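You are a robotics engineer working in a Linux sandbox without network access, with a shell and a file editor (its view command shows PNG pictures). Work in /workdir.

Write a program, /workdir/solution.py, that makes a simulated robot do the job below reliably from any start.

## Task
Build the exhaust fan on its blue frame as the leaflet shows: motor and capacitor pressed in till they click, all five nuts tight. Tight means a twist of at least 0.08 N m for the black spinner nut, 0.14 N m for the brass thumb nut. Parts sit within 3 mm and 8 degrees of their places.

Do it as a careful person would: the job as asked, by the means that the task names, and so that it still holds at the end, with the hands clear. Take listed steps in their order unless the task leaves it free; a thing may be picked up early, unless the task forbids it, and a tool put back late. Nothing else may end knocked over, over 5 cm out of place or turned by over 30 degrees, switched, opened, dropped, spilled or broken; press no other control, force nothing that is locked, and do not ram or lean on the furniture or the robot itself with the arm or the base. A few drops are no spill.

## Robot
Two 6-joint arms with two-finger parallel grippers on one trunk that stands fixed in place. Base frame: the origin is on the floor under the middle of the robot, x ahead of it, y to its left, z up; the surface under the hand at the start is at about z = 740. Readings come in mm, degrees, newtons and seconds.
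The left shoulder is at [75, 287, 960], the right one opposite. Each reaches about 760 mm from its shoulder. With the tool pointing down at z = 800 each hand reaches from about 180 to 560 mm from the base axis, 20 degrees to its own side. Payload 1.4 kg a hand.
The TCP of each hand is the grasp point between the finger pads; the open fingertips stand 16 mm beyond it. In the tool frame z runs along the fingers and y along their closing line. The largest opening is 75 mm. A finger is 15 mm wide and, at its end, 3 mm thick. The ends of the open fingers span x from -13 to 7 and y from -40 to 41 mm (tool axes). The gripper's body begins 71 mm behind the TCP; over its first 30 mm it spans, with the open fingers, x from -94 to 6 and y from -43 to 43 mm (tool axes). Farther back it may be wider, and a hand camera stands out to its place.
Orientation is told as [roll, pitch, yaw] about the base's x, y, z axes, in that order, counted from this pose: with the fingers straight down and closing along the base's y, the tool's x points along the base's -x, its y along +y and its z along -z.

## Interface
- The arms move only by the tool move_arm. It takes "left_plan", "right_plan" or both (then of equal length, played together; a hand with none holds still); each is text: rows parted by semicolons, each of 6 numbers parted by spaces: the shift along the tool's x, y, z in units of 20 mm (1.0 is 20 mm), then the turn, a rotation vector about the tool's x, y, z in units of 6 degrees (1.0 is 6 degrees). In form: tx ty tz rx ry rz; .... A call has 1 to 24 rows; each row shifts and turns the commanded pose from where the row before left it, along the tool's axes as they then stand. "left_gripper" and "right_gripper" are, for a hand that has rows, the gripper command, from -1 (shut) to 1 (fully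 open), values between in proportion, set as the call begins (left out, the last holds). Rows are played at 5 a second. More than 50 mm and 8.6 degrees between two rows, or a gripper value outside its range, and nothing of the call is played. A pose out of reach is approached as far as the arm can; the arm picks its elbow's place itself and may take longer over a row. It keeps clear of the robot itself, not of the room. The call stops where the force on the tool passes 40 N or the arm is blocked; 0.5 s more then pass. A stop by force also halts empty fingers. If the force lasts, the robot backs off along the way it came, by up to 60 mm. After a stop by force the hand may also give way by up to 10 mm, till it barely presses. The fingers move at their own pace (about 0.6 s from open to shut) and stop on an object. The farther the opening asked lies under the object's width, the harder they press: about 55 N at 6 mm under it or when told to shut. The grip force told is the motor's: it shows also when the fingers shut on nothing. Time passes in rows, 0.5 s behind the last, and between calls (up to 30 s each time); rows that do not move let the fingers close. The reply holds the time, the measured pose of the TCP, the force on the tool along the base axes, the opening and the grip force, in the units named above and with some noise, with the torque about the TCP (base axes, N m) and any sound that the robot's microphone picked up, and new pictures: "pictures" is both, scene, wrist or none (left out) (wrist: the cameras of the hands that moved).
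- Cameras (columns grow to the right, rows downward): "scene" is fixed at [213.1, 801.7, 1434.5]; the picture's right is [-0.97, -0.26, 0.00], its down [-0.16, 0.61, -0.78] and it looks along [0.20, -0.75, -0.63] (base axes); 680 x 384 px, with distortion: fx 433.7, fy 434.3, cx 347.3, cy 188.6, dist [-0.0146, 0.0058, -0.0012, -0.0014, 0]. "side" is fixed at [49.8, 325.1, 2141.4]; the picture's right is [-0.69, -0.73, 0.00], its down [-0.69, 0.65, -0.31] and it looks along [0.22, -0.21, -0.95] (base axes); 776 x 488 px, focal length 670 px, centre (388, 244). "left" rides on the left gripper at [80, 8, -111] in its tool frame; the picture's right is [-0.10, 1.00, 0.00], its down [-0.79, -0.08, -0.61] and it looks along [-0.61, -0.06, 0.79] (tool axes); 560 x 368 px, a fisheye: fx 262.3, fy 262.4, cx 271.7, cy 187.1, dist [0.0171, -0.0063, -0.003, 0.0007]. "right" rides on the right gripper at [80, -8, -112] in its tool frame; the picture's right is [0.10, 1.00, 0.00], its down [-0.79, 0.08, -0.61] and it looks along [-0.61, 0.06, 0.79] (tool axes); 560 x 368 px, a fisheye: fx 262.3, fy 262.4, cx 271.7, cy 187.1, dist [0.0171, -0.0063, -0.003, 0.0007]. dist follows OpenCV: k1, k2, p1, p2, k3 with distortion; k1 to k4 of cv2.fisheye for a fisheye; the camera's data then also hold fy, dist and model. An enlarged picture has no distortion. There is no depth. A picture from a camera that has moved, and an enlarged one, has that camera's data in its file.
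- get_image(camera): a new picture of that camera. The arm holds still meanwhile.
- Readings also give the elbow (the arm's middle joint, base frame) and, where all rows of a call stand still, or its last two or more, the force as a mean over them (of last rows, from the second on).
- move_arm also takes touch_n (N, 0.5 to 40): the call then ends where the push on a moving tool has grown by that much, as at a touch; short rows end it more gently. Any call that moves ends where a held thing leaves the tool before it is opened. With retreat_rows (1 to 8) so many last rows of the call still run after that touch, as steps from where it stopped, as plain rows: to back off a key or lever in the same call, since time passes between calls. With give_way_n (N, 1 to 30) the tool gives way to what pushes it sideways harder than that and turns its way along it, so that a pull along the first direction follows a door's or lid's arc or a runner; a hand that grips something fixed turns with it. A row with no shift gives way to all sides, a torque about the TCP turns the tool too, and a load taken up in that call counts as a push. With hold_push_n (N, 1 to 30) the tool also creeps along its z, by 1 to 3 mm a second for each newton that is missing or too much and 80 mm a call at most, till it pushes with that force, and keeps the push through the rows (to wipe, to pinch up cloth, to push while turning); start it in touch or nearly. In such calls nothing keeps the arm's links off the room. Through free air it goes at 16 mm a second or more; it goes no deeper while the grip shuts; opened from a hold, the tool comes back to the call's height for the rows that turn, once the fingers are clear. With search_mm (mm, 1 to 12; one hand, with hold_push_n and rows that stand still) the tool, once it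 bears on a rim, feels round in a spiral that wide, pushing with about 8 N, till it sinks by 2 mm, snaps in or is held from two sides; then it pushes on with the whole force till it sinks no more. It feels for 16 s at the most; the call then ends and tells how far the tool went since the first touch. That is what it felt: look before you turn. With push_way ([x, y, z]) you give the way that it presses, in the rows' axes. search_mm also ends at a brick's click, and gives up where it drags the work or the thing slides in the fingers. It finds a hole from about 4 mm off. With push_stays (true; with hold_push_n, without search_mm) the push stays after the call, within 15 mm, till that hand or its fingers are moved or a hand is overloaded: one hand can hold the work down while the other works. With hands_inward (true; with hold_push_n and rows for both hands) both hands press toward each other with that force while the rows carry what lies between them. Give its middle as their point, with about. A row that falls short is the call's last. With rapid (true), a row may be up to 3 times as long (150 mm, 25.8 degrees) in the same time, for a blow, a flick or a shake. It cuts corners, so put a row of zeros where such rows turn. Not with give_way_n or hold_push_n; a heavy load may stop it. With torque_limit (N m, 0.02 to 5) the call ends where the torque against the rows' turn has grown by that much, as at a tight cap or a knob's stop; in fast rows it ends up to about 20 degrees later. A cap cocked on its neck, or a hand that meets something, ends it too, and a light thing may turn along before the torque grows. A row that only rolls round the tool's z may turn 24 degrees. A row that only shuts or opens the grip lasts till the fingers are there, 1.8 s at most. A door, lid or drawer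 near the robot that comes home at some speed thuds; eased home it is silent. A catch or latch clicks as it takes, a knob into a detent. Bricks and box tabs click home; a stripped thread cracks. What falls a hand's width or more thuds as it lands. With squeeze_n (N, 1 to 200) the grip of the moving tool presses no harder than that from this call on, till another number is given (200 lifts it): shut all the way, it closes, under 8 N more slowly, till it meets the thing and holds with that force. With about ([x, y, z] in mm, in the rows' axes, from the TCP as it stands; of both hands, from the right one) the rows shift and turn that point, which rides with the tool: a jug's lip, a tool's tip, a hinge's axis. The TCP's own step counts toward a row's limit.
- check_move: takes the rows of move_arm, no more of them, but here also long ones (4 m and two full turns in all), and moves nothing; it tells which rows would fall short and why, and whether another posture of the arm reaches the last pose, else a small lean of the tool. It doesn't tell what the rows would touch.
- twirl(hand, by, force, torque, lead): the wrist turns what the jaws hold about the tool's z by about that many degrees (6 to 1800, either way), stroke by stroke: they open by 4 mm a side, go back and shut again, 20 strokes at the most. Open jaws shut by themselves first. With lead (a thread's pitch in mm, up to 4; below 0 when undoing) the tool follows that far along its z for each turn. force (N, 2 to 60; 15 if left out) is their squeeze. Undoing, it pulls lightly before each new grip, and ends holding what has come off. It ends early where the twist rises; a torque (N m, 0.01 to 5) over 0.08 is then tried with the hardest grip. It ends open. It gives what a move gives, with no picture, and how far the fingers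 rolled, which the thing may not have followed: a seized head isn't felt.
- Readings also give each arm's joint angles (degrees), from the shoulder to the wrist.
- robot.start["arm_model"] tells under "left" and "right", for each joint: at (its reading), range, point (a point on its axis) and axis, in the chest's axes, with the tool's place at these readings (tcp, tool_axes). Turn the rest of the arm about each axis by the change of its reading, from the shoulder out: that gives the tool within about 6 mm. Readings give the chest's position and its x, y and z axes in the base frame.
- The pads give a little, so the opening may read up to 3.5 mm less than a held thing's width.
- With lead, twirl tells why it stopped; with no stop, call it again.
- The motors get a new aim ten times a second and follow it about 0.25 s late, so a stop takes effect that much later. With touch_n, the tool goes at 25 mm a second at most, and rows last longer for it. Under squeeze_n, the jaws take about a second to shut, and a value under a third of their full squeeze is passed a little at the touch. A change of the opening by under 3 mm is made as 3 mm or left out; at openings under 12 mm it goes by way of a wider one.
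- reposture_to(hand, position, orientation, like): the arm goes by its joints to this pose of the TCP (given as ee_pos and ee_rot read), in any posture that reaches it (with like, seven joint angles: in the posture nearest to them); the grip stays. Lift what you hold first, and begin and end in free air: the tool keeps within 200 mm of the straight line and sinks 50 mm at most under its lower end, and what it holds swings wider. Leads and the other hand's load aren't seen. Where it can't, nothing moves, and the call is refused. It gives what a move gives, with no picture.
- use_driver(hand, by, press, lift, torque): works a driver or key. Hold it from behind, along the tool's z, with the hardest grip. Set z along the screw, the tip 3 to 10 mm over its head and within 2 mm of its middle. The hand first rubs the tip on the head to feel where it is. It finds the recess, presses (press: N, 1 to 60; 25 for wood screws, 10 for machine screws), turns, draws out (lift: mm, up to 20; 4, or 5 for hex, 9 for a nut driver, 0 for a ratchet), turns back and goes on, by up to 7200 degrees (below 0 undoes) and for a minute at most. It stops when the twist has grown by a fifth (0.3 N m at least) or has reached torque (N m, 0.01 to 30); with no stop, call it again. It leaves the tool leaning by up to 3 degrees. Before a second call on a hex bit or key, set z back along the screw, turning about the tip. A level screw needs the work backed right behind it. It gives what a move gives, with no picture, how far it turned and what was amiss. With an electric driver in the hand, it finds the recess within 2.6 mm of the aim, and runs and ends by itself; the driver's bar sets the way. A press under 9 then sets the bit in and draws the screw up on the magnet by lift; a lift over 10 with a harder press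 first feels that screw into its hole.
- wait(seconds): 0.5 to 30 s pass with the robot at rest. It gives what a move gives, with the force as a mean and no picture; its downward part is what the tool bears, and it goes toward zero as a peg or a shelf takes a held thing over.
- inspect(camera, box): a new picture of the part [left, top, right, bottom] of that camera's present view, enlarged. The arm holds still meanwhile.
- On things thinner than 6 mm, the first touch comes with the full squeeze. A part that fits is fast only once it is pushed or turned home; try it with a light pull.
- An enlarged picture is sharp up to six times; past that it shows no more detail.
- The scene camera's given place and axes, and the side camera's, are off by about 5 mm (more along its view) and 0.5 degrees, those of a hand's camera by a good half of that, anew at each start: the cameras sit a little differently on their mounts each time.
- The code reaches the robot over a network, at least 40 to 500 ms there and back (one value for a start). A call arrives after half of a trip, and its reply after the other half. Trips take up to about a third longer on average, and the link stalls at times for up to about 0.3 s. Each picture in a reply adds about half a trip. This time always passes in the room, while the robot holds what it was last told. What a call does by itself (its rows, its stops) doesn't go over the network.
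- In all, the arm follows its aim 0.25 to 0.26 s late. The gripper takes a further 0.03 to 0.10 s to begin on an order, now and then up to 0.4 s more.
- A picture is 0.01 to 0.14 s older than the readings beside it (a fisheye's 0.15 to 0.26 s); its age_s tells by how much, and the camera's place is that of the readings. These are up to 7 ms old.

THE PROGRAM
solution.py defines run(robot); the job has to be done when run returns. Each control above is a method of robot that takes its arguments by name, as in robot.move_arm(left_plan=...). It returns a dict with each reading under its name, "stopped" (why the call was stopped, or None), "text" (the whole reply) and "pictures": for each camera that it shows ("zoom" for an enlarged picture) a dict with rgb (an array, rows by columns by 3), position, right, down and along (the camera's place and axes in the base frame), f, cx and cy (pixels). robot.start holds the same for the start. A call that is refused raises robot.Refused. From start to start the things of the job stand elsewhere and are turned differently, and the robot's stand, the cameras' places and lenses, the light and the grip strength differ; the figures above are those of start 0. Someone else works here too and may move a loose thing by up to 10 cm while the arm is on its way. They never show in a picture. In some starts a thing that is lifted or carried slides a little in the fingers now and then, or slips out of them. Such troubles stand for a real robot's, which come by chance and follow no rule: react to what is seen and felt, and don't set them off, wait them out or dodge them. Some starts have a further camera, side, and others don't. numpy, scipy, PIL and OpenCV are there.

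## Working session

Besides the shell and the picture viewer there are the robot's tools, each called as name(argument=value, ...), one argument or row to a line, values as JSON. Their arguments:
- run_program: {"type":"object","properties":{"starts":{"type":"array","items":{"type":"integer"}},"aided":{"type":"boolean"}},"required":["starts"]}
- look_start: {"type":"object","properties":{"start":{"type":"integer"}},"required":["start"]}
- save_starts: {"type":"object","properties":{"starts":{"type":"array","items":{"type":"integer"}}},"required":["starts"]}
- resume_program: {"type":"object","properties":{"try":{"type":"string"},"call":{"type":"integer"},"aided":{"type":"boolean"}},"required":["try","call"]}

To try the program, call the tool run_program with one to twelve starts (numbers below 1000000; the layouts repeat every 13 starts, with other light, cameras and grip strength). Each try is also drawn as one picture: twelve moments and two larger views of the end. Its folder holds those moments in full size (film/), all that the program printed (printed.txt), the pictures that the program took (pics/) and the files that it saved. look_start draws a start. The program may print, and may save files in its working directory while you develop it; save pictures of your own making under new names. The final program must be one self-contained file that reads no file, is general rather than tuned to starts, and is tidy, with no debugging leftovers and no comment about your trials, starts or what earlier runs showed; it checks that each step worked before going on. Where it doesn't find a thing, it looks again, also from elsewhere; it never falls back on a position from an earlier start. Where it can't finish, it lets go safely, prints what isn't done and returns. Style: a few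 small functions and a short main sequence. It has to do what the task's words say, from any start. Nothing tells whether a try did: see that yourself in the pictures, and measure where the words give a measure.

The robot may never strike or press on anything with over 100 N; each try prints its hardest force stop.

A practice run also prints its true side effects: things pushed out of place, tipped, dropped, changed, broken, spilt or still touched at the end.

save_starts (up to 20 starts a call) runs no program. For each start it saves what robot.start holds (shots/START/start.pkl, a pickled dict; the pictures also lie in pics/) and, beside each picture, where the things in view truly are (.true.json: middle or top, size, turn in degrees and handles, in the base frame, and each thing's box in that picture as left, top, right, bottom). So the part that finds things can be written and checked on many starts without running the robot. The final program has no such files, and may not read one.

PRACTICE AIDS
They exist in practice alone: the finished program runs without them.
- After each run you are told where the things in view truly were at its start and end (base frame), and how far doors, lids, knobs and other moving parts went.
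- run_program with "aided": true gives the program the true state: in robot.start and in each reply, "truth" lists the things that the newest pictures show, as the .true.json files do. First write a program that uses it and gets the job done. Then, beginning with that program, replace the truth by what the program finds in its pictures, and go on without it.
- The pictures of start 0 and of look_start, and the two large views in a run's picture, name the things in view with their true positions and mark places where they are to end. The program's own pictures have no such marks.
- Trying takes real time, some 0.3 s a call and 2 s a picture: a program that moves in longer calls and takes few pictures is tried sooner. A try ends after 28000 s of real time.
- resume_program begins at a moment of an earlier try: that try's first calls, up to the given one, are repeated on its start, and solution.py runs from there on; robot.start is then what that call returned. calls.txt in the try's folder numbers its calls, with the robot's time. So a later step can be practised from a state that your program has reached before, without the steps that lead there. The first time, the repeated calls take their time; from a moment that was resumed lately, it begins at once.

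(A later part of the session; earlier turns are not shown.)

run_program(
  starts=[537476,495926,275650,465607,404300,836863,809110,579597,83154,170086,329012,275480],
)

```text
start 537476: the program ran to its end; ended at 2877 s after 1482 calls; force stops 0; side effects: none; picture: runs/060_start537476/film.png
truly, at the start (base frame, mm): blue exhaust fan frame middle [521.0, -34.0, 791.0], turned -91.0 degrees; yellow shaft collar middle [265.0, -224.0, 746.0], turned -147.0 degrees; small red rotor middle [334.0, -19.0, 755.0], turned -22.0 degrees; cream duct ring middle [392.0, 157.0, 756.0], turned -94.0 degrees; small black guard middle [598.0, 176.0, 759.0], turned -1.0 degrees; long spacer middle [418.0, -185.0, 786.0], turned 90.0 degrees; long spacer middle [418.0, -235.0, 786.0], turned 90.0 degrees; long spacer middle [418.0, -285.0, 786.0], turned 90.0 degrees; long spacer middle [418.0, -335.0, 786.0], turned 90.0 degrees; small grey motor middle [520.0, -200.0, 762.0], turned -42.0 degrees; small round capacitor middle [694.0, -295.0, 750.0], turned -148.0 degrees; black spinner nut middle [638.0, -165.0, 749.0], turned 99.0 degrees; brass thumb nut middle [499.0, -354.0, 747.0], turned -90.0 degrees; brass thumb nut middle [565.0, -284.0, 747.0], turned 91.0 degrees; brass thumb nut middle [285.0, -176.0, 751.0], turned -87.0 degrees; brass thumb nut middle [456.0, -283.0, 750.0], turned 138.0 degrees
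truly, at the end (base frame, mm): blue exhaust fan frame middle [357.0, -24.0, 791.0], turned -91.0 degrees; yellow shaft collar middle [357.0, -24.0, 791.0], turned 151.0 degrees; small red rotor middle [358.0, -25.0, 812.0], turned -105.0 degrees; cream duct ring middle [356.0, -24.0, 808.0], turned -91.0 degrees; small black guard middle [356.0, -24.0, 844.0], turned -91.0 degrees; long spacer middle [424.0, 41.0, 784.0], turned 161.0 degrees; long spacer middle [421.0, -91.0, 784.0], turned 91.0 degrees; long spacer middle [292.0, 44.0, 784.0], turned 64.0 degrees; long spacer middle [289.0, -89.0, 784.0], turned 40.0 degrees; small grey motor middle [352.0, -24.0, 792.0], turned -91.0 degrees; small round capacitor middle [355.0, -77.0, 766.0], turned -9.0 degrees; black spinner nut middle [357.0, -24.0, 836.0], turned -31.0 degrees; brass thumb nut middle [289.0, -88.0, 835.0], turned -25.0 degrees; brass thumb nut middle [292.0, 44.0, 835.0], turned -65.0 degrees; brass thumb nut middle [424.0, 41.0, 835.0], turned -102.0 degrees; brass thumb nut middle [421.0, -91.0, 835.0], turned 158.0 degrees
The fan is built.

start 495926: the program ran to its end; ended at 2107 s after 1124 calls; force stops 0; side effects: none; picture: runs/060_start495926/film.png
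truly, at the start (base frame, mm): blue exhaust fan frame middle [584.0, 14.0, 791.0], turned -168.0 degrees; yellow shaft collar middle [409.0, -356.0, 746.0], turned 64.0 degrees; small red rotor middle [394.0, 12.0, 755.0], turned 35.0 degrees; cream duct ring middle [386.0, 310.0, 756.0], turned -50.0 degrees; small black guard middle [682.0, 248.0, 759.0], turned -101.0 degrees; long spacer middle [468.0, -135.0, 786.0], turned 90.0 degrees; long spacer middle [468.0, -185.0, 786.0], turned 90.0 degrees; long spacer middle [468.0, -235.0, 786.0], turned 90.0 degrees; long spacer middle [468.0, -285.0, 786.0], turned 90.0 degrees; small grey motor middle [673.0, -393.0, 762.0], turned -91.0 degrees; small round capacitor middle [541.0, -269.0, 750.0], turned 81.0 degrees; black spinner nut middle [375.0, -202.0, 757.0], turned 94.0 degrees; brass thumb nut middle [473.0, 140.0, 747.0], turned -92.0 degrees; brass thumb nut middle [659.0, -131.0, 747.0], turned -158.0 degrees; brass thumb nut middle [549.0, -349.0, 747.0], turned -168.0 degrees; brass thumb nut middle [370.0, -148.0, 755.0], turned 130.0 degrees
truly, at the end (base frame, mm): blue exhaust fan frame middle [365.0, 11.0, 791.0], turned 179.0 degrees; yellow shaft collar middle [366.0, 11.0, 791.0], turned -177.0 degrees; small red rotor middle [365.0, 13.0, 812.0], turned 44.0 degrees; cream duct ring middle [366.0, 11.0, 808.0], turned 0.0 degrees; small black guard middle [366.0, 11.0, 844.0], turned 179.0 degrees; long spacer middle [432.0, 77.0, 784.0], turned -90.0 degrees; long spacer middle [431.0, -55.0, 784.0], turned 127.0 degrees; long spacer middle [298.0, -54.0, 784.0], turned 97.0 degrees; long spacer middle [300.0, 78.0, 784.0], turned 60.0 degrees; small grey motor middle [365.0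, 16.0, 792.0], turned 179.0 degrees; small round capacitor middle [312.0, 12.0, 766.0], turned -82.0 degrees; black spinner nut middle [365.0, 11.0, 836.0], turned 133.0 degrees; brass thumb nut middle [430.0, -56.0, 835.0], turned -159.0 degrees; brass thumb nut middle [298.0, -54.0, 835.0], turned 84.0 degrees; brass thumb nut middle [300.0, 78.0, 835.0], turned 38.0 degrees; brass thumb nut middle [432.0, 76.0, 835.0], turned 132.0 degrees
The fan is built.

start 275650: the program ran to its end; ended at 2091 s after 1191 calls; force stops 0; side effects: none; picture: runs/060_start275650/film.png
truly, at the start (base frame, mm): blue exhaust fan frame middle [471.0, 65.0, 791.0], turned -88.0 degrees; yellow shaft collar middle [250.0, -31.0, 746.0], turned -175.0 degrees; small red rotor middle [268.0, 86.0, 755.0], turned 141.0 degrees; cream duct ring middle [295.0, 302.0, 756.0], turned 99.0 degrees; small black guard middle [511.0, 274.0, 759.0], turned 89.0 degrees; long spacer middle [368.0, -85.0, 786.0], turned 90.0 degrees; long spacer middle [368.0, -135.0, 786.0], turned 90.0 degrees; long spacer middle [368.0, -185.0, 786.0], turned 90.0 degrees; long spacer middle [368.0, -235.0, 786.0], turned 90.0 degrees; small grey motor middle [659.0, -282.0, 762.0], turned -38.0 degrees; small round capacitor middle [316.0, -325.0, 750.0], turned 64.0 degrees; black spinner nut middle [449.0, -133.0, 749.0], turned 55.0 degrees; brass thumb nut middle [258.0, -297.0, 747.0], turned 163.0 degrees; brass thumb nut middle [585.0, 98.0, 747.0], turned -32.0 degrees; brass thumb nut middle [540.0, -200.0, 747.0], turned -141.0 degrees; brass thumb nut middle [597.0, -27.0, 747.0], turned -50.0 degrees
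truly, at the end (base frame, mm): blue exhaust fan frame middle [329.0, 68.0, 791.0], turned -105.0 degrees; yellow shaft collar middle [329.0, 68.0, 791.0], turned 160.0 degrees; small red rotor middle [327.0, 69.0, 812.0], turned 86.0 degrees; cream duct ring middle [330.0, 69.0, 808.0], turned 165.0 degrees; small black guard middle [329.0, 69.0, 844.0], turned -15.0 degrees; long spacer middle [377.0, -12.0, 784.0], turned 55.0 degrees; long spacer middle [410.0, 115.0, 784.0], turned 48.0 degrees; long spacer middle [249.0, 21.0, 784.0], turned 65.0 degrees; long spacer middle [282.0, 149.0, 784.0], turned 93.0 degrees; small grey motor middle [324.0, 69.0, 792.0], turned -105.0 degrees; small round capacitor middle [316.0, 17.0, 766.0], turned -84.0 degrees; black spinner nut middle [329.0, 68.0, 836.0], turned -131.0 degrees; brass thumb nut middle [282.0, 149.0, 835.0], turned 142.0 degrees; brass thumb nut middle [376.0, -12.0, 835.0], turned 145.0 degrees; brass thumb nut middle [249.0, 21.0, 835.0], turned -106.0 degrees; brass thumb nut middle [410.0, 115.0, 835.0], turned 147.0 degrees
The fan is built.

start 465607: the program ran to its end; ended at 2021 s after 1186 calls; force stops 0; side effects: none; picture: runs/060_start465607/film.png
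truly, at the start (base frame, mm): blue exhaust fan frame middle [528.0, 42.0, 791.0], turned -86.0 degrees; yellow shaft collar middle [305.0, -217.0, 754.0], turned 20.0 degrees; small red rotor middle [330.0, 35.0, 755.0], turned 18.0 degrees; cream duct ring middle [374.0, 242.0, 756.0], turned -103.0 degrees; small black guard middle [580.0, 295.0, 759.0], turned 19.0 degrees; long spacer middle [418.0, -135.0, 786.0], turned 90.0 degrees; long spacer middle [418.0, -185.0, 786.0], turned 90.0 degrees; long spacer middle [418.0, -235.0, 786.0], turned 90.0 degrees; long spacer middle [418.0, -285.0, 786.0], turned 90.0 degrees; small grey motor middle [522.0, -166.0, 762.0], turned 152.0 degrees; small round capacitor middle [295.0, -69.0, 750.0], turned 4.0 degrees; black spinner nut middle [547.0, -278.0, 749.0], turned -174.0 degrees; brass thumb nut middle [346.0, -237.0, 755.0], turned 76.0 degrees; brass thumb nut middle [597.0, -76.0, 747.0], turned -142.0 degrees; brass thumb nut middle [722.0, -220.0, 747.0], turned 177.0 degrees; brass thumb nut middle [321.0, -365.0, 747.0], turned 51.0 degrees
truly, at the end (base frame, mm): blue exhaust fan frame middle [347.0, -3.0, 791.0], turned 178.0 degrees; yellow shaft collar middle [346.0, -3.0, 791.0], turned 29.0 degrees; small red rotor middle [349.0, -2.0, 812.0], turned -35.0 degrees; cream duct ring middle [346.0, -3.0, 808.0], turned -92.0 degrees; small black guard middle [347.0, -3.0, 844.0], turned -2.0 degrees; long spacer middle [416.0, 60.0, 784.0], turned -31.0 degrees; long spacer middle [411.0, -71.0, 784.0], turned 110.0 degrees; long spacer middle [279.0, -67.0, 784.0], turned 108.0 degrees; long spacer middle [283.0, 66.0, 784.0], turned 91.0 degrees; small grey motor middle [347.0, 2.0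, 792.0], turned 179.0 degrees; small round capacitor middle [294.0, -1.0, 766.0], turned 3.0 degrees; black spinner nut middle [347.0, -3.0, 836.0], turned -136.0 degrees; brass thumb nut middle [415.0, 60.0, 835.0], turned -62.0 degrees; brass thumb nut middle [410.0, -71.0, 835.0], turned -122.0 degrees; brass thumb nut middle [283.0, 65.0, 835.0], turned -49.0 degrees; brass thumb nut middle [278.0, -67.0, 835.0], turned 108.0 degrees
The fan is built.

start 404300: the program ran to its end; ended at 2958 s after 1580 calls; force stops 0; side effects: none; picture: runs/060_start404300/film.png
truly, at the start (base frame, mm): blue exhaust fan frame middle [466.0, 63.0, 791.0], turned -93.0 degrees; yellow shaft collar middle [451.0, -110.0, 746.0], turned -125.0 degrees; small red rotor middle [282.0, 52.0, 755.0], turned -121.0 degrees; cream duct ring middle [375.0, 307.0, 756.0], turned -96.0 degrees; small black guard middle [557.0, 255.0, 759.0], turned 178.0 degrees; long spacer middle [368.0, -85.0, 786.0], turned 90.0 degrees; long spacer middle [368.0, -135.0, 786.0], turned 90.0 degrees; long spacer middle [368.0, -185.0, 786.0], turned 90.0 degrees; long spacer middle [368.0, -235.0, 786.0], turned 90.0 degrees; small grey motor middle [569.0, -94.0, 762.0], turned -175.0 degrees; small round capacitor middle [447.0, -293.0, 750.0], turned -71.0 degrees; black spinner nut middle [346.0, -288.0, 749.0], turned -7.0 degrees; brass thumb nut middle [238.0, -323.0, 747.0], turned 77.0 degrees; brass thumb nut middle [490.0, -210.0, 747.0], turned 107.0 degrees; brass thumb nut middle [286.0, -319.0, 747.0], turned -39.0 degrees; brass thumb nut middle [213.0, -138.0, 747.0], turned -171.0 degrees
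truly, at the end (base frame, mm): blue exhaust fan frame middle [328.0, 51.0, 791.0], turned -2.0 degrees; yellow shaft collar middle [328.0, 51.0, 791.0], turned 30.0 degrees; small red rotor middle [329.0, 53.0, 812.0], turned 3.0 degrees; cream duct ring middle [328.0, 50.0, 808.0], turned 178.0 degrees; small black guard middle [328.0, 52.0, 844.0], turned 178.0 degrees; long spacer middle [392.0, -17.0, 784.0], turned 111.0 degrees; long spacer middle [396.0, 115.0, 784.0], turned 79.0 degrees; long spacer middle [260.0, -13.0, 784.0], turned 88.0 degrees; long spacer middle [264.0, 119.0, 784.0], turned 47.0 degrees; small grey motor middle [328.0, 46.0, 792.0], turned -2.0 degrees; small round capacitor middle [381.0, 49.0, 766.0], turned 3.0 degrees; black spinner nut middle [328.0, 51.0, 836.0], turned -127.0 degrees; brass thumb nut middle [264.0, 119.0, 835.0], turned 63.0 degrees; brass thumb nut middle [396.0, 115.0, 835.0], turned -74.0 degrees; brass thumb nut middle [260.0, -13.0, 835.0], turned -37.0 degrees; brass thumb nut middle [391.0, -17.0, 835.0], turned -5.0 degrees
The fan is built.

start 836863: the program ran to its end; ended at 2373 s after 1118 calls; force stops 0; side effects: none; picture: runs/060_start836863/film.png
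truly, at the start (base frame, mm): blue exhaust fan frame middle [456.0, 104.0, 791.0], turned -90.0 degrees; yellow shaft collar middle [309.0, 25.0, 746.0], turned 176.0 degrees; small red rotor middle [286.0, 116.0, 755.0], turned -6.0 degrees; cream duct ring middle [307.0, 321.0, 756.0], turned -90.0 degrees; small black guard middle [508.0, 404.0, 759.0], turned -166.0 degrees; long spacer middle [351.0, -54.0, 786.0], turned 92.0 degrees; long spacer middle [352.0, -104.0, 786.0], turned 92.0 degrees; long spacer middle [354.0, -154.0, 786.0], turned 92.0 degrees; long spacer middle [356.0, -204.0, 786.0], turned 92.0 degrees; small grey motor middle [540.0, 235.0, 762.0], turned -67.0 degrees; small round capacitor middle [556.0, -180.0, 750.0], turned -55.0 degrees; black spinner nut middle [471.0, -207.0, 749.0], turned -49.0 degrees; brass thumb nut middle [434.0, -47.0, 747.0], turned -143.0 degrees; brass thumb nut middle [584.0, 146.0, 747.0], turned 83.0 degrees; brass thumb nut middle [482.0, -99.0, 747.0], turned -166.0 degrees; brass thumb nut middle [631.0, -108.0, 747.0], turned -42.0 degrees
truly, at the end (base frame, mm): blue exhaust fan frame middle [312.0, 77.0, 791.0], turned 1.0 degrees; yellow shaft collar middle [313.0, 78.0, 791.0], turned 57.0 degrees; small red rotor middle [311.0, 78.0, 812.0], turned 94.0 degrees; cream duct ring middle [312.0, 78.0, 808.0], turned 1.0 degrees; small black guard middle [312.0, 78.0, 844.0], turned -179.0 degrees; long spacer middle [380.0, 13.0, 784.0], turned 105.0 degrees; long spacer middle [377.0, 144.0, 784.0], turned 82.0 degrees; long spacer middle [247.0, 10.0, 784.0], turned -177.0 degrees; long spacer middle [245.0, 142.0, 784.0], turned 97.0 degrees; small grey motor middle [312.0, 72.0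, 792.0], turned 1.0 degrees; small round capacitor middle [365.0, 78.0, 766.0], turned -48.0 degrees; black spinner nut middle [312.0, 77.0, 836.0], turned -56.0 degrees; brass thumb nut middle [379.0, 12.0, 835.0], turned 39.0 degrees; brass thumb nut middle [247.0, 10.0, 835.0], turned 79.0 degrees; brass thumb nut middle [377.0, 144.0, 835.0], turned 8.0 degrees; brass thumb nut middle [245.0, 142.0, 835.0], turned -163.0 degrees
The fan is built.

start 809110: the program ran to its end; ended at 2401 s after 1198 calls; force stops 0; side effects: none; picture: runs/060_start809110/film.png
truly, at the start (base frame, mm): blue exhaust fan frame middle [468.0, 115.0, 791.0], turned -90.0 degrees; yellow shaft collar middle [469.0, -168.0, 746.0], turned 163.0 degrees; small red rotor middle [296.0, 157.0, 755.0], turned -65.0 degrees; cream duct ring middle [310.0, 338.0, 756.0], turned -99.0 degrees; small black guard middle [527.0, 354.0, 759.0], turned -175.0 degrees; long spacer middle [373.0, -67.0, 786.0], turned 91.0 degrees; long spacer middle [374.0, -117.0, 786.0], turned 91.0 degrees; long spacer middle [374.0, -167.0, 786.0], turned 91.0 degrees; long spacer middle [375.0, -217.0, 786.0], turned 91.0 degrees; small grey motor middle [481.0, -29.0, 762.0], turned 104.0 degrees; small round capacitor middle [595.0, 199.0, 750.0], turned -161.0 degrees; black spinner nut middle [605.0, -60.0, 749.0], turned -4.0 degrees; brass thumb nut middle [302.0, 39.0, 747.0], turned -55.0 degrees; brass thumb nut middle [533.0, -140.0, 747.0], turned -49.0 degrees; brass thumb nut middle [263.0, -59.0, 755.0], turned -179.0 degrees; brass thumb nut middle [460.0, -124.0, 747.0], turned 1.0 degrees
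truly, at the end (base frame, mm): blue exhaust fan frame middle [325.0, 64.0, 791.0], turned -1.0 degrees; yellow shaft collar middle [325.0, 64.0, 791.0], turned -26.0 degrees; small red rotor middle [324.0, 66.0, 812.0], turned 33.0 degrees; cream duct ring middle [324.0, 64.0, 808.0], turned -91.0 degrees; small black guard middle [324.0, 64.0, 844.0], turned 179.0 degrees; long spacer middle [390.0, -2.0, 784.0], turned 131.0 degrees; long spacer middle [391.0, 129.0, 784.0], turned 63.0 degrees; long spacer middle [258.0, -1.0, 784.0], turned 80.0 degrees; long spacer middle [259.0, 131.0, 784.0], turned 93.0 degrees; small grey motor middle [324.0, 59.0, 792.0], turned 0.0 degrees; small round capacitor middle [378.0, 63.0, 766.0], turned -21.0 degrees; black spinner nut middle [325.0, 64.0, 836.0], turned 103.0 degrees; brass thumb nut middle [391.0, 129.0, 835.0], turned 117.0 degrees; brass thumb nut middle [259.0, 130.0, 835.0], turned -59.0 degrees; brass thumb nut middle [390.0, -3.0, 835.0], turned -69.0 degrees; brass thumb nut middle [258.0, -2.0, 835.0], turned 16.0 degrees
The fan is built.

start 579597: the program ran to its end; ended at 2345 s after 1059 calls; force stops 0; side effects: none; picture: runs/060_start579597/film.png
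truly, at the start (base frame, mm): blue exhaust fan frame middle [573.0, 99.0, 791.0], turned -88.0 degrees; yellow shaft collar middle [495.0, -161.0, 746.0], turned -15.0 degrees; small red rotor middle [340.0, 130.0, 755.0], turned 174.0 degrees; cream duct ring middle [377.0, 337.0, 756.0], turned -176.0 degrees; small black guard middle [582.0, 344.0, 759.0], turned -105.0 degrees; long spacer middle [397.0, 18.0, 786.0], turned 95.0 degrees; long spacer middle [402.0, -32.0, 786.0], turned 95.0 degrees; long spacer middle [406.0, -82.0, 786.0], turned 95.0 degrees; long spacer middle [410.0, -131.0, 786.0], turned 95.0 degrees; small grey motor middle [606.0, -101.0, 762.0], turned -137.0 degrees; small round capacitor middle [485.0, -17.0, 750.0], turned 83.0 degrees; black spinner nut middle [503.0, -74.0, 749.0], turned -29.0 degrees; brass thumb nut middle [530.0, -295.0, 747.0], turned -151.0 degrees; brass thumb nut middle [324.0, 30.0, 755.0], turned 69.0 degrees; brass thumb nut middle [504.0, -232.0, 747.0], turned -126.0 degrees; brass thumb nut middle [310.0, -42.0, 755.0], turned -44.0 degrees
truly, at the end (base frame, mm): blue exhaust fan frame middle [350.0, 148.0, 791.0], turned -1.0 degrees; yellow shaft collar middle [349.0, 148.0, 791.0], turned 46.0 degrees; small red rotor middle [349.0, 150.0, 812.0], turned 77.0 degrees; cream duct ring middle [350.0, 149.0, 808.0], turned 179.0 degrees; small black guard middle [350.0, 148.0, 844.0], turned 179.0 degrees; long spacer middle [415.0, 82.0, 784.0], turned 69.0 degrees; long spacer middle [417.0, 213.0, 784.0], turned 113.0 degrees; long spacer middle [283.0, 83.0, 784.0], turned 175.0 degrees; long spacer middle [285.0, 215.0, 784.0], turned -86.0 degrees; small grey motor middle [350.0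, 143.0, 792.0], turned -1.0 degrees; small round capacitor middle [403.0, 147.0, 766.0], turned -125.0 degrees; black spinner nut middle [350.0, 148.0, 836.0], turned -9.0 degrees; brass thumb nut middle [285.0, 215.0, 835.0], turned 81.0 degrees; brass thumb nut middle [415.0, 81.0, 835.0], turned -89.0 degrees; brass thumb nut middle [283.0, 83.0, 835.0], turned 102.0 degrees; brass thumb nut middle [417.0, 213.0, 835.0], turned -144.0 degrees
The fan is built.

start 83154: the program ran to its end; ended at 2213 s after 1142 calls; force stops 0; side effects: none; picture: runs/060_start83154/film.png
truly, at the start (base frame, mm): blue exhaust fan frame middle [560.0, 68.0, 791.0], turned -77.0 degrees; yellow shaft collar middle [297.0, -76.0, 754.0], turned -176.0 degrees; small red rotor middle [354.0, 50.0, 755.0], turned -151.0 degrees; cream duct ring middle [346.0, 373.0, 756.0], turned 124.0 degrees; small black guard middle [590.0, 363.0, 759.0], turned -134.0 degrees; long spacer middle [405.0, -74.0, 786.0], turned 88.0 degrees; long spacer middle [403.0, -124.0, 786.0], turned 88.0 degrees; long spacer middle [401.0, -174.0, 786.0], turned 88.0 degrees; long spacer middle [400.0, -224.0, 786.0], turned 88.0 degrees; small grey motor middle [642.0, -226.0, 762.0], turned -103.0 degrees; small round capacitor middle [468.0, -266.0, 750.0], turned 100.0 degrees; black spinner nut middle [574.0, -317.0, 749.0], turned 63.0 degrees; brass thumb nut middle [522.0, -254.0, 747.0], turned 19.0 degrees; brass thumb nut middle [631.0, -118.0, 747.0], turned -53.0 degrees; brass thumb nut middle [503.0, -194.0, 747.0], turned -9.0 degrees; brass thumb nut middle [310.0, -287.0, 747.0], turned 56.0 degrees
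truly, at the end (base frame, mm): blue exhaust fan frame middle [350.0, 51.0, 791.0], turned 180.0 degrees; yellow shaft collar middle [349.0, 51.0, 791.0], turned -156.0 degrees; small red rotor middle [350.0, 52.0, 812.0], turned -2.0 degrees; cream duct ring middle [350.0, 51.0, 808.0], turned 179.0 degrees; small black guard middle [350.0, 51.0, 844.0], turned 180.0 degrees; long spacer middle [415.0, -15.0, 784.0], turned 162.0 degrees; long spacer middle [416.0, 117.0, 784.0], turned 65.0 degrees; long spacer middle [283.0, -15.0, 784.0], turned 67.0 degrees; long spacer middle [284.0, 117.0, 784.0], turned 75.0 degrees; small grey motor middle [350.0, 56.0, 792.0], turned -180.0 degrees; small round capacitor middle [297.0, 51.0, 766.0], turned -167.0 degrees; black spinner nut middle [350.0, 51.0, 836.0], turned 122.0 degrees; brass thumb nut middle [284.0, 117.0, 835.0], turned -123.0 degrees; brass thumb nut middle [416.0, 117.0, 835.0], turned -52.0 degrees; brass thumb nut middle [415.0, -15.0, 835.0], turned 37.0 degrees; brass thumb nut middle [283.0, -15.0, 835.0], turned -30.0 degrees
The fan is built.

start 170086: the program ran to its end; ended at 2018 s after 1173 calls; force stops 0; side effects: none; picture: runs/060_start170086/film.png
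truly, at the start (base frame, mm): blue exhaust fan frame middle [546.0, 68.0, 791.0], turned -175.0 degrees; yellow shaft collar middle [278.0, -67.0, 746.0], turned -161.0 degrees; small red rotor middle [286.0, 26.0, 755.0], turned -78.0 degrees; cream duct ring middle [299.0, 235.0, 756.0], turned -102.0 degrees; small black guard middle [537.0, 312.0, 759.0], turned 152.0 degrees; long spacer middle [368.0, -135.0, 786.0], turned 90.0 degrees; long spacer middle [368.0, -185.0, 786.0], turned 90.0 degrees; long spacer middle [368.0, -235.0, 786.0], turned 90.0 degrees; long spacer middle [368.0, -285.0, 786.0], turned 90.0 degrees; small grey motor middle [575.0, -89.0, 762.0], turned -95.0 degrees; small round capacitor middle [608.0, -304.0, 750.0], turned -32.0 degrees; black spinner nut middle [463.0, -206.0, 749.0], turned 110.0 degrees; brass thumb nut middle [392.0, -13.0, 747.0], turned -123.0 degrees; brass thumb nut middle [551.0, -276.0, 747.0], turned 97.0 degrees; brass thumb nut middle [445.0, -72.0, 747.0], turned 54.0 degrees; brass thumb nut middle [232.0, -217.0, 747.0], turned -11.0 degrees
truly, at the end (base frame, mm): blue exhaust fan frame middle [332.0, -5.0, 791.0], turned 88.0 degrees; yellow shaft collar middle [332.0, -5.0, 791.0], turned 179.0 degrees; small red rotor middle [332.0, -7.0, 812.0], turned -149.0 degrees; cream duct ring middle [332.0, -5.0, 808.0], turned -92.0 degrees; small black guard middle [332.0, -5.0, 844.0], turned 178.0 degrees; long spacer middle [401.0, 59.0, 784.0], turned 58.0 degrees; long spacer middle [396.0, -73.0, 784.0], turned 169.0 degrees; long spacer middle [269.0, 64.0, 784.0], turned 75.0 degrees; long spacer middle [264.0, -68.0, 784.0], turned 93.0 degrees; small grey motor middle [337.0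, -5.0, 792.0], turned 87.0 degrees; small round capacitor middle [334.0, 48.0, 766.0], turned -144.0 degrees; black spinner nut middle [332.0, -5.0, 836.0], turned -50.0 degrees; brass thumb nut middle [396.0, -73.0, 835.0], turned -90.0 degrees; brass thumb nut middle [264.0, -68.0, 835.0], turned 77.0 degrees; brass thumb nut middle [401.0, 59.0, 835.0], turned -176.0 degrees; brass thumb nut middle [269.0, 64.0, 835.0], turned 36.0 degrees
The fan is built.

start 329012: the program ran to its end; ended at 2030 s after 1099 calls; force stops 0; side effects: none; picture: runs/060_start329012/film.png
truly, at the start (base frame, mm): blue exhaust fan frame middle [462.0, 103.0, 791.0], turned -96.0 degrees; yellow shaft collar middle [289.0, 14.0, 746.0], turned 103.0 degrees; small red rotor middle [282.0, 164.0, 755.0], turned 60.0 degrees; cream duct ring middle [312.0, 366.0, 756.0], turned -90.0 degrees; small black guard middle [528.0, 327.0, 759.0], turned -45.0 degrees; long spacer middle [368.0, -35.0, 786.0], turned 90.0 degrees; long spacer middle [368.0, -85.0, 786.0], turned 90.0 degrees; long spacer middle [368.0, -135.0, 786.0], turned 90.0 degrees; long spacer middle [368.0, -185.0, 786.0], turned 90.0 degrees; small grey motor middle [476.0, -65.0, 762.0], turned -86.0 degrees; small round capacitor middle [599.0, 41.0, 750.0], turned -64.0 degrees; black spinner nut middle [324.0, -60.0, 757.0], turned 137.0 degrees; brass thumb nut middle [478.0, -193.0, 747.0], turned 94.0 degrees; brass thumb nut middle [384.0, -265.0, 747.0], turned 55.0 degrees; brass thumb nut middle [243.0, 16.0, 747.0], turned 50.0 degrees; brass thumb nut middle [649.0, -188.0, 747.0], turned -97.0 degrees
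truly, at the end (base frame, mm): blue exhaust fan frame middle [334.0, 120.0, 791.0], turned -106.0 degrees; yellow shaft collar middle [334.0, 120.0, 791.0], turned 84.0 degrees; small red rotor middle [335.0, 118.0, 812.0], turned -101.0 degrees; cream duct ring middle [334.0, 120.0, 808.0], turned -106.0 degrees; small black guard middle [334.0, 119.0, 844.0], turned -106.0 degrees; long spacer middle [379.0, 38.0, 784.0], turned 72.0 degrees; long spacer middle [416.0, 165.0, 784.0], turned 108.0 degrees; long spacer middle [252.0, 75.0, 784.0], turned 153.0 degrees; long spacer middle [289.0, 201.0, 784.0], turned 35.0 degrees; small grey motor middle [329.0, 121.0, 792.0], turned -106.0 degrees; small round capacitor middle [319.0, 69.0, 766.0], turned -87.0 degrees; black spinner nut middle [334.0, 120.0, 836.0], turned -59.0 degrees; brass thumb nut middle [252.0, 75.0, 835.0], turned -28.0 degrees; brass thumb nut middle [416.0, 165.0, 835.0], turned -106.0 degrees; brass thumb nut middle [379.0, 38.0, 835.0], turned 165.0 degrees; brass thumb nut middle [289.0, 202.0, 835.0], turned 65.0 degrees
The fan is built.

start 275480: the program ran to its end; ended at 2239 s after 1270 calls; force stops 0; side effects: none; picture: runs/060_start275480/film.png
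truly, at the start (base frame, mm): blue exhaust fan frame middle [447.0, 184.0, 791.0], turned 4.0 degrees; yellow shaft collar middle [267.0, 264.0, 746.0], turned -94.0 degrees; small red rotor middle [237.0, 156.0, 755.0], turned 112.0 degrees; cream duct ring middle [322.0, 415.0, 756.0], turned -17.0 degrees; small black guard middle [520.0, 365.0, 759.0], turned -95.0 degrees; long spacer middle [382.0, 22.0, 786.0], turned 88.0 degrees; long spacer middle [381.0, -28.0, 786.0], turned 88.0 degrees; long spacer middle [379.0, -78.0, 786.0], turned 88.0 degrees; long spacer middle [378.0, -128.0, 786.0], turned 88.0 degrees; small grey motor middle [463.0, -58.0, 762.0], turned 151.0 degrees; small round capacitor middle [578.0, -94.0, 750.0], turned -124.0 degrees; black spinner nut middle [393.0, -225.0, 749.0], turned 43.0 degrees; brass thumb nut middle [318.0, 285.0, 747.0], turned -98.0 degrees; brass thumb nut middle [504.0, -179.0, 747.0], turned 57.0 degrees; brass thumb nut middle [262.0, -224.0, 747.0], turned -155.0 degrees; brass thumb nut middle [342.0, 30.0, 755.0], turned -104.0 degrees
truly, at the end (base frame, mm): blue exhaust fan frame middle [344.0, 162.0, 791.0], turned -5.0 degrees; yellow shaft collar middle [344.0, 162.0, 791.0], turned 114.0 degrees; small red rotor middle [344.0, 164.0, 812.0], turned 18.0 degrees; cream duct ring middle [344.0, 163.0, 808.0], turned -95.0 degrees; small black guard middle [345.0, 162.0, 844.0], turned -95.0 degrees; long spacer middle [404.0, 90.0, 784.0], turned 117.0 degrees; long spacer middle [416.0, 222.0, 784.0], turned -51.0 degrees; long spacer middle [272.0, 103.0, 784.0], turned 77.0 degrees; long spacer middle [285.0, 234.0, 784.0], turned 64.0 degrees; small grey motor middle [344.0, 157.0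, 792.0], turned -5.0 degrees; small round capacitor middle [397.0, 157.0, 766.0], turned 46.0 degrees; black spinner nut middle [344.0, 162.0, 836.0], turned -37.0 degrees; brass thumb nut middle [272.0, 103.0, 835.0], turned 120.0 degrees; brass thumb nut middle [416.0, 222.0, 835.0], turned -109.0 degrees; brass thumb nut middle [285.0, 234.0, 835.0], turned -55.0 degrees; brass thumb nut middle [404.0, 90.0, 835.0], turned -11.0 degrees
The fan is built.
```

```bash
cd /workdir && cmp solution.py dev/solution_run060.py && echo same && wc -l solution.py && python -c "import ast;ast.parse(open('solution.py').read());print('parses')" && grep -nE "open\(|pickle|truth|imwrite|\.save\(" solution.py | head; ls -d runs/060_* ; for d in runs/060_*; do echo "== $d"; tail -n 4 $d/printed.txt; wc -l < $d/calls.txt; done
```

```text
same
2290 solution.py
parses
runs/060_start170086
runs/060_start275480
runs/060_start275650
runs/060_start329012
runs/060_start404300
runs/060_start465607
runs/060_start495926
runs/060_start537476
runs/060_start579597
runs/060_start809110
runs/060_start83154
runs/060_start836863
== runs/060_start170086
The fan is built.
1173
== runs/060_start275480
The fan is built.
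1270
== runs/060_start275650
The fan is built.
1191
== runs/060_start329012
The fan is built.
1099
== runs/060_start404300
The fan is built.
1580
== runs/060_start465607
The fan is built.
1186
== runs/060_start495926
The fan is built.
1124
== runs/060_start537476
The fan is built.
1482
== runs/060_start579597
The fan is built.
1059
== runs/060_start809110
The fan is built.
1198
== runs/060_start83154
The fan is built.
1142
== runs/060_start836863
The fan is built.
1118
```

```bash
cd /workdir && ls runs/060_start404300 runs/060_start404300/film; head -n 12 runs/060_start404300/calls.txt | cut -c1-220
```

```text
runs/060_start404300:
calls.txt
film
film.png
pics
printed.txt
solution.py

runs/060_start404300/film:
00_0s.png
01_75s.png
02_142s.png
03_290s.png
04_453s.png
05_781s.png
06_964s.png
07_1327s.png
08_1634s.png
09_2237s.png
10_2617s.png
11_2958s.png
1 3.3 s move_arm
2 5.2 s move_arm
3 6.3 s wait
4 6.5 s inspect
5 6.8 s get_image
6 7.1 s inspect
7 10.8 s move_arm
8 12.0 s wait
9 12.2 s inspect
10 15.1 s move_arm
11 16.3 s wait
12 16.4 s inspect
```

View /workdir/runs/060_start404300/film.png

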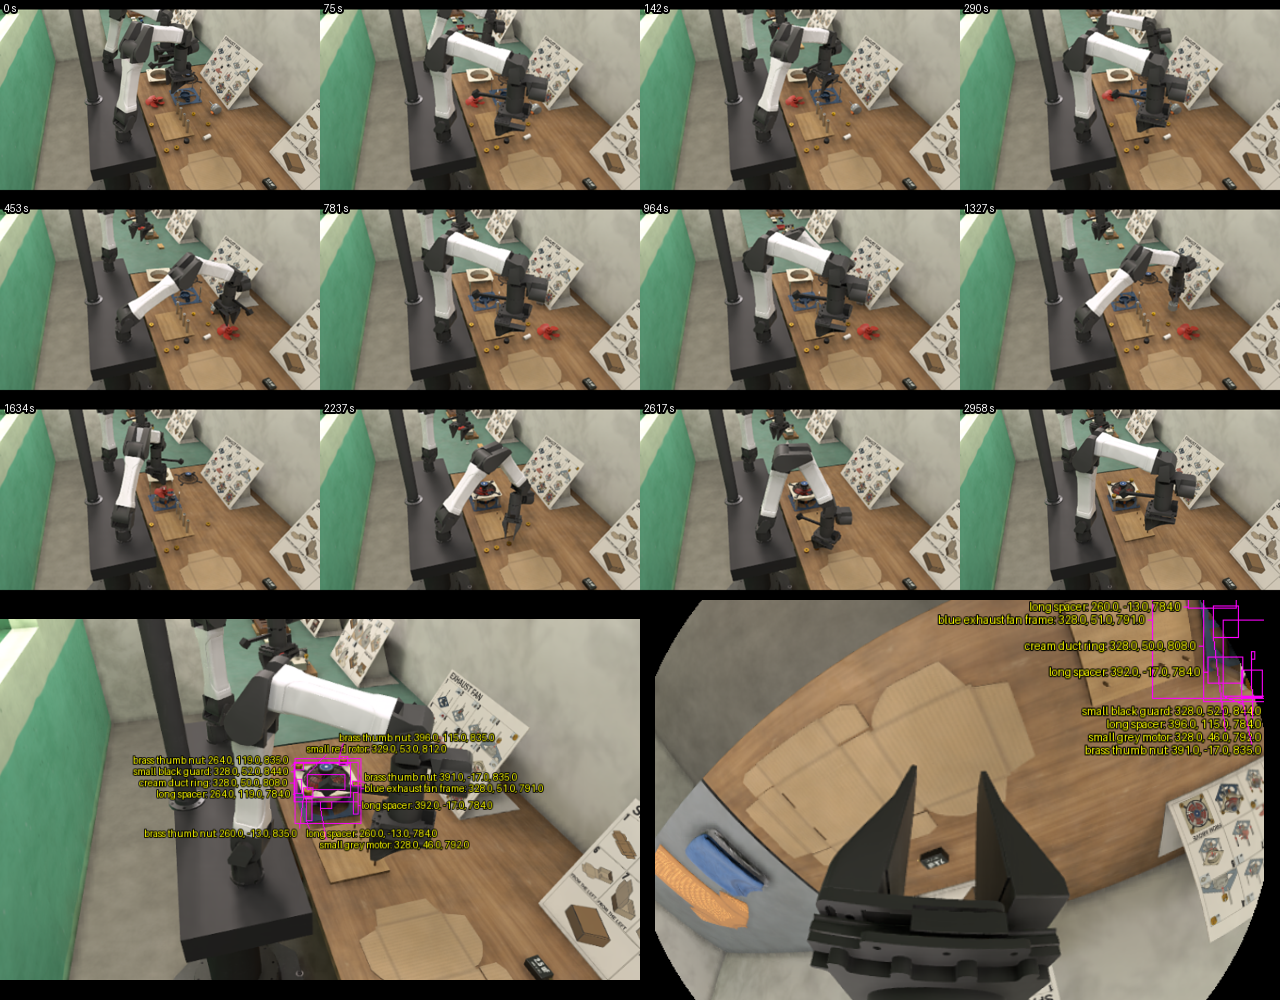

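View /workdir/runs/060_start537476/film.png

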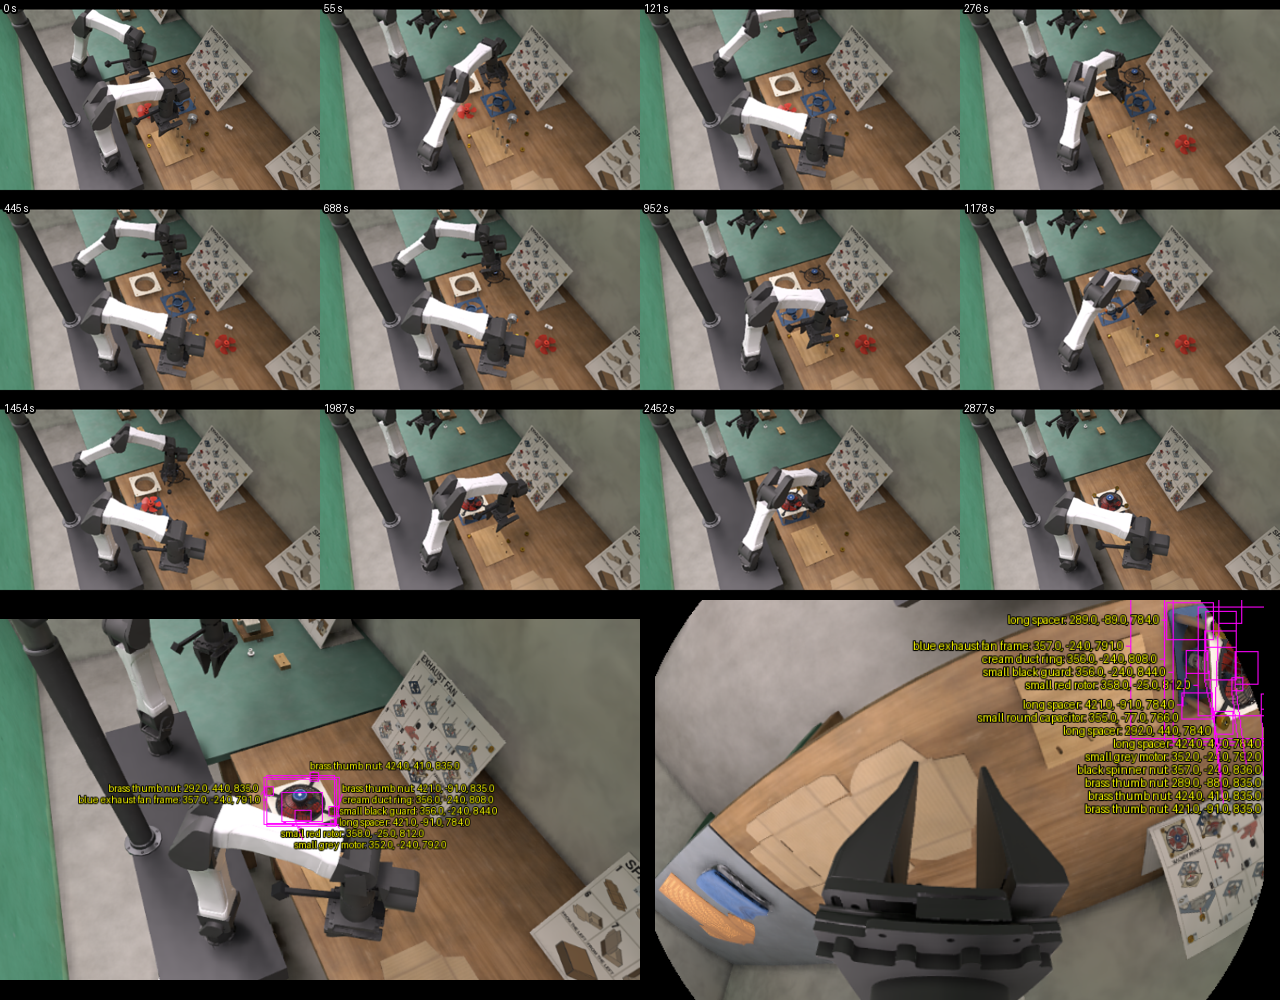

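```bash
cd /workdir && for d in runs/060_*; do echo "== $d: $(awk '{print $4}' $d/calls.txt | sort | uniq -c | tr '\n' ' ')"; done; awk '{ $1=$2=$3=""; print }' runs/060_*/calls.txt | sort | uniq -c | sort -rn | head -20
```

```text
== runs/060_start170086:      29 get_image     233 inspect     746 move_arm     165 wait 
== runs/060_start275480:      38 get_image     281 inspect     762 move_arm     189 wait 
== runs/060_start275650:      42 get_image     224 inspect     747 move_arm     178 wait 
== runs/060_start329012:      27 get_image     214 inspect     699 move_arm     159 wait 
== runs/060_start404300:      97 get_image     348 inspect     879 move_arm     256 wait 
== runs/060_start465607:      35 get_image     238 inspect     738 move_arm     175 wait 
== runs/060_start495926:      21 get_image     209 inspect     736 move_arm     158 wait 
== runs/060_start537476:      42 get_image     312 inspect     918 move_arm     210 wait 
== runs/060_start579597:      18 get_image     205 inspect     691 move_arm     145 wait 
== runs/060_start809110:      31 get_image     239 inspect     757 move_arm     171 wait 
== runs/060_start83154:      29 get_image     233 inspect     720 move_arm     160 wait 
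== runs/060_start836863:      28 get_image     216 inspect     715 move_arm     159 wait 
   9108    move_arm
   2952    inspect
   2125    wait
    437    get_image
```

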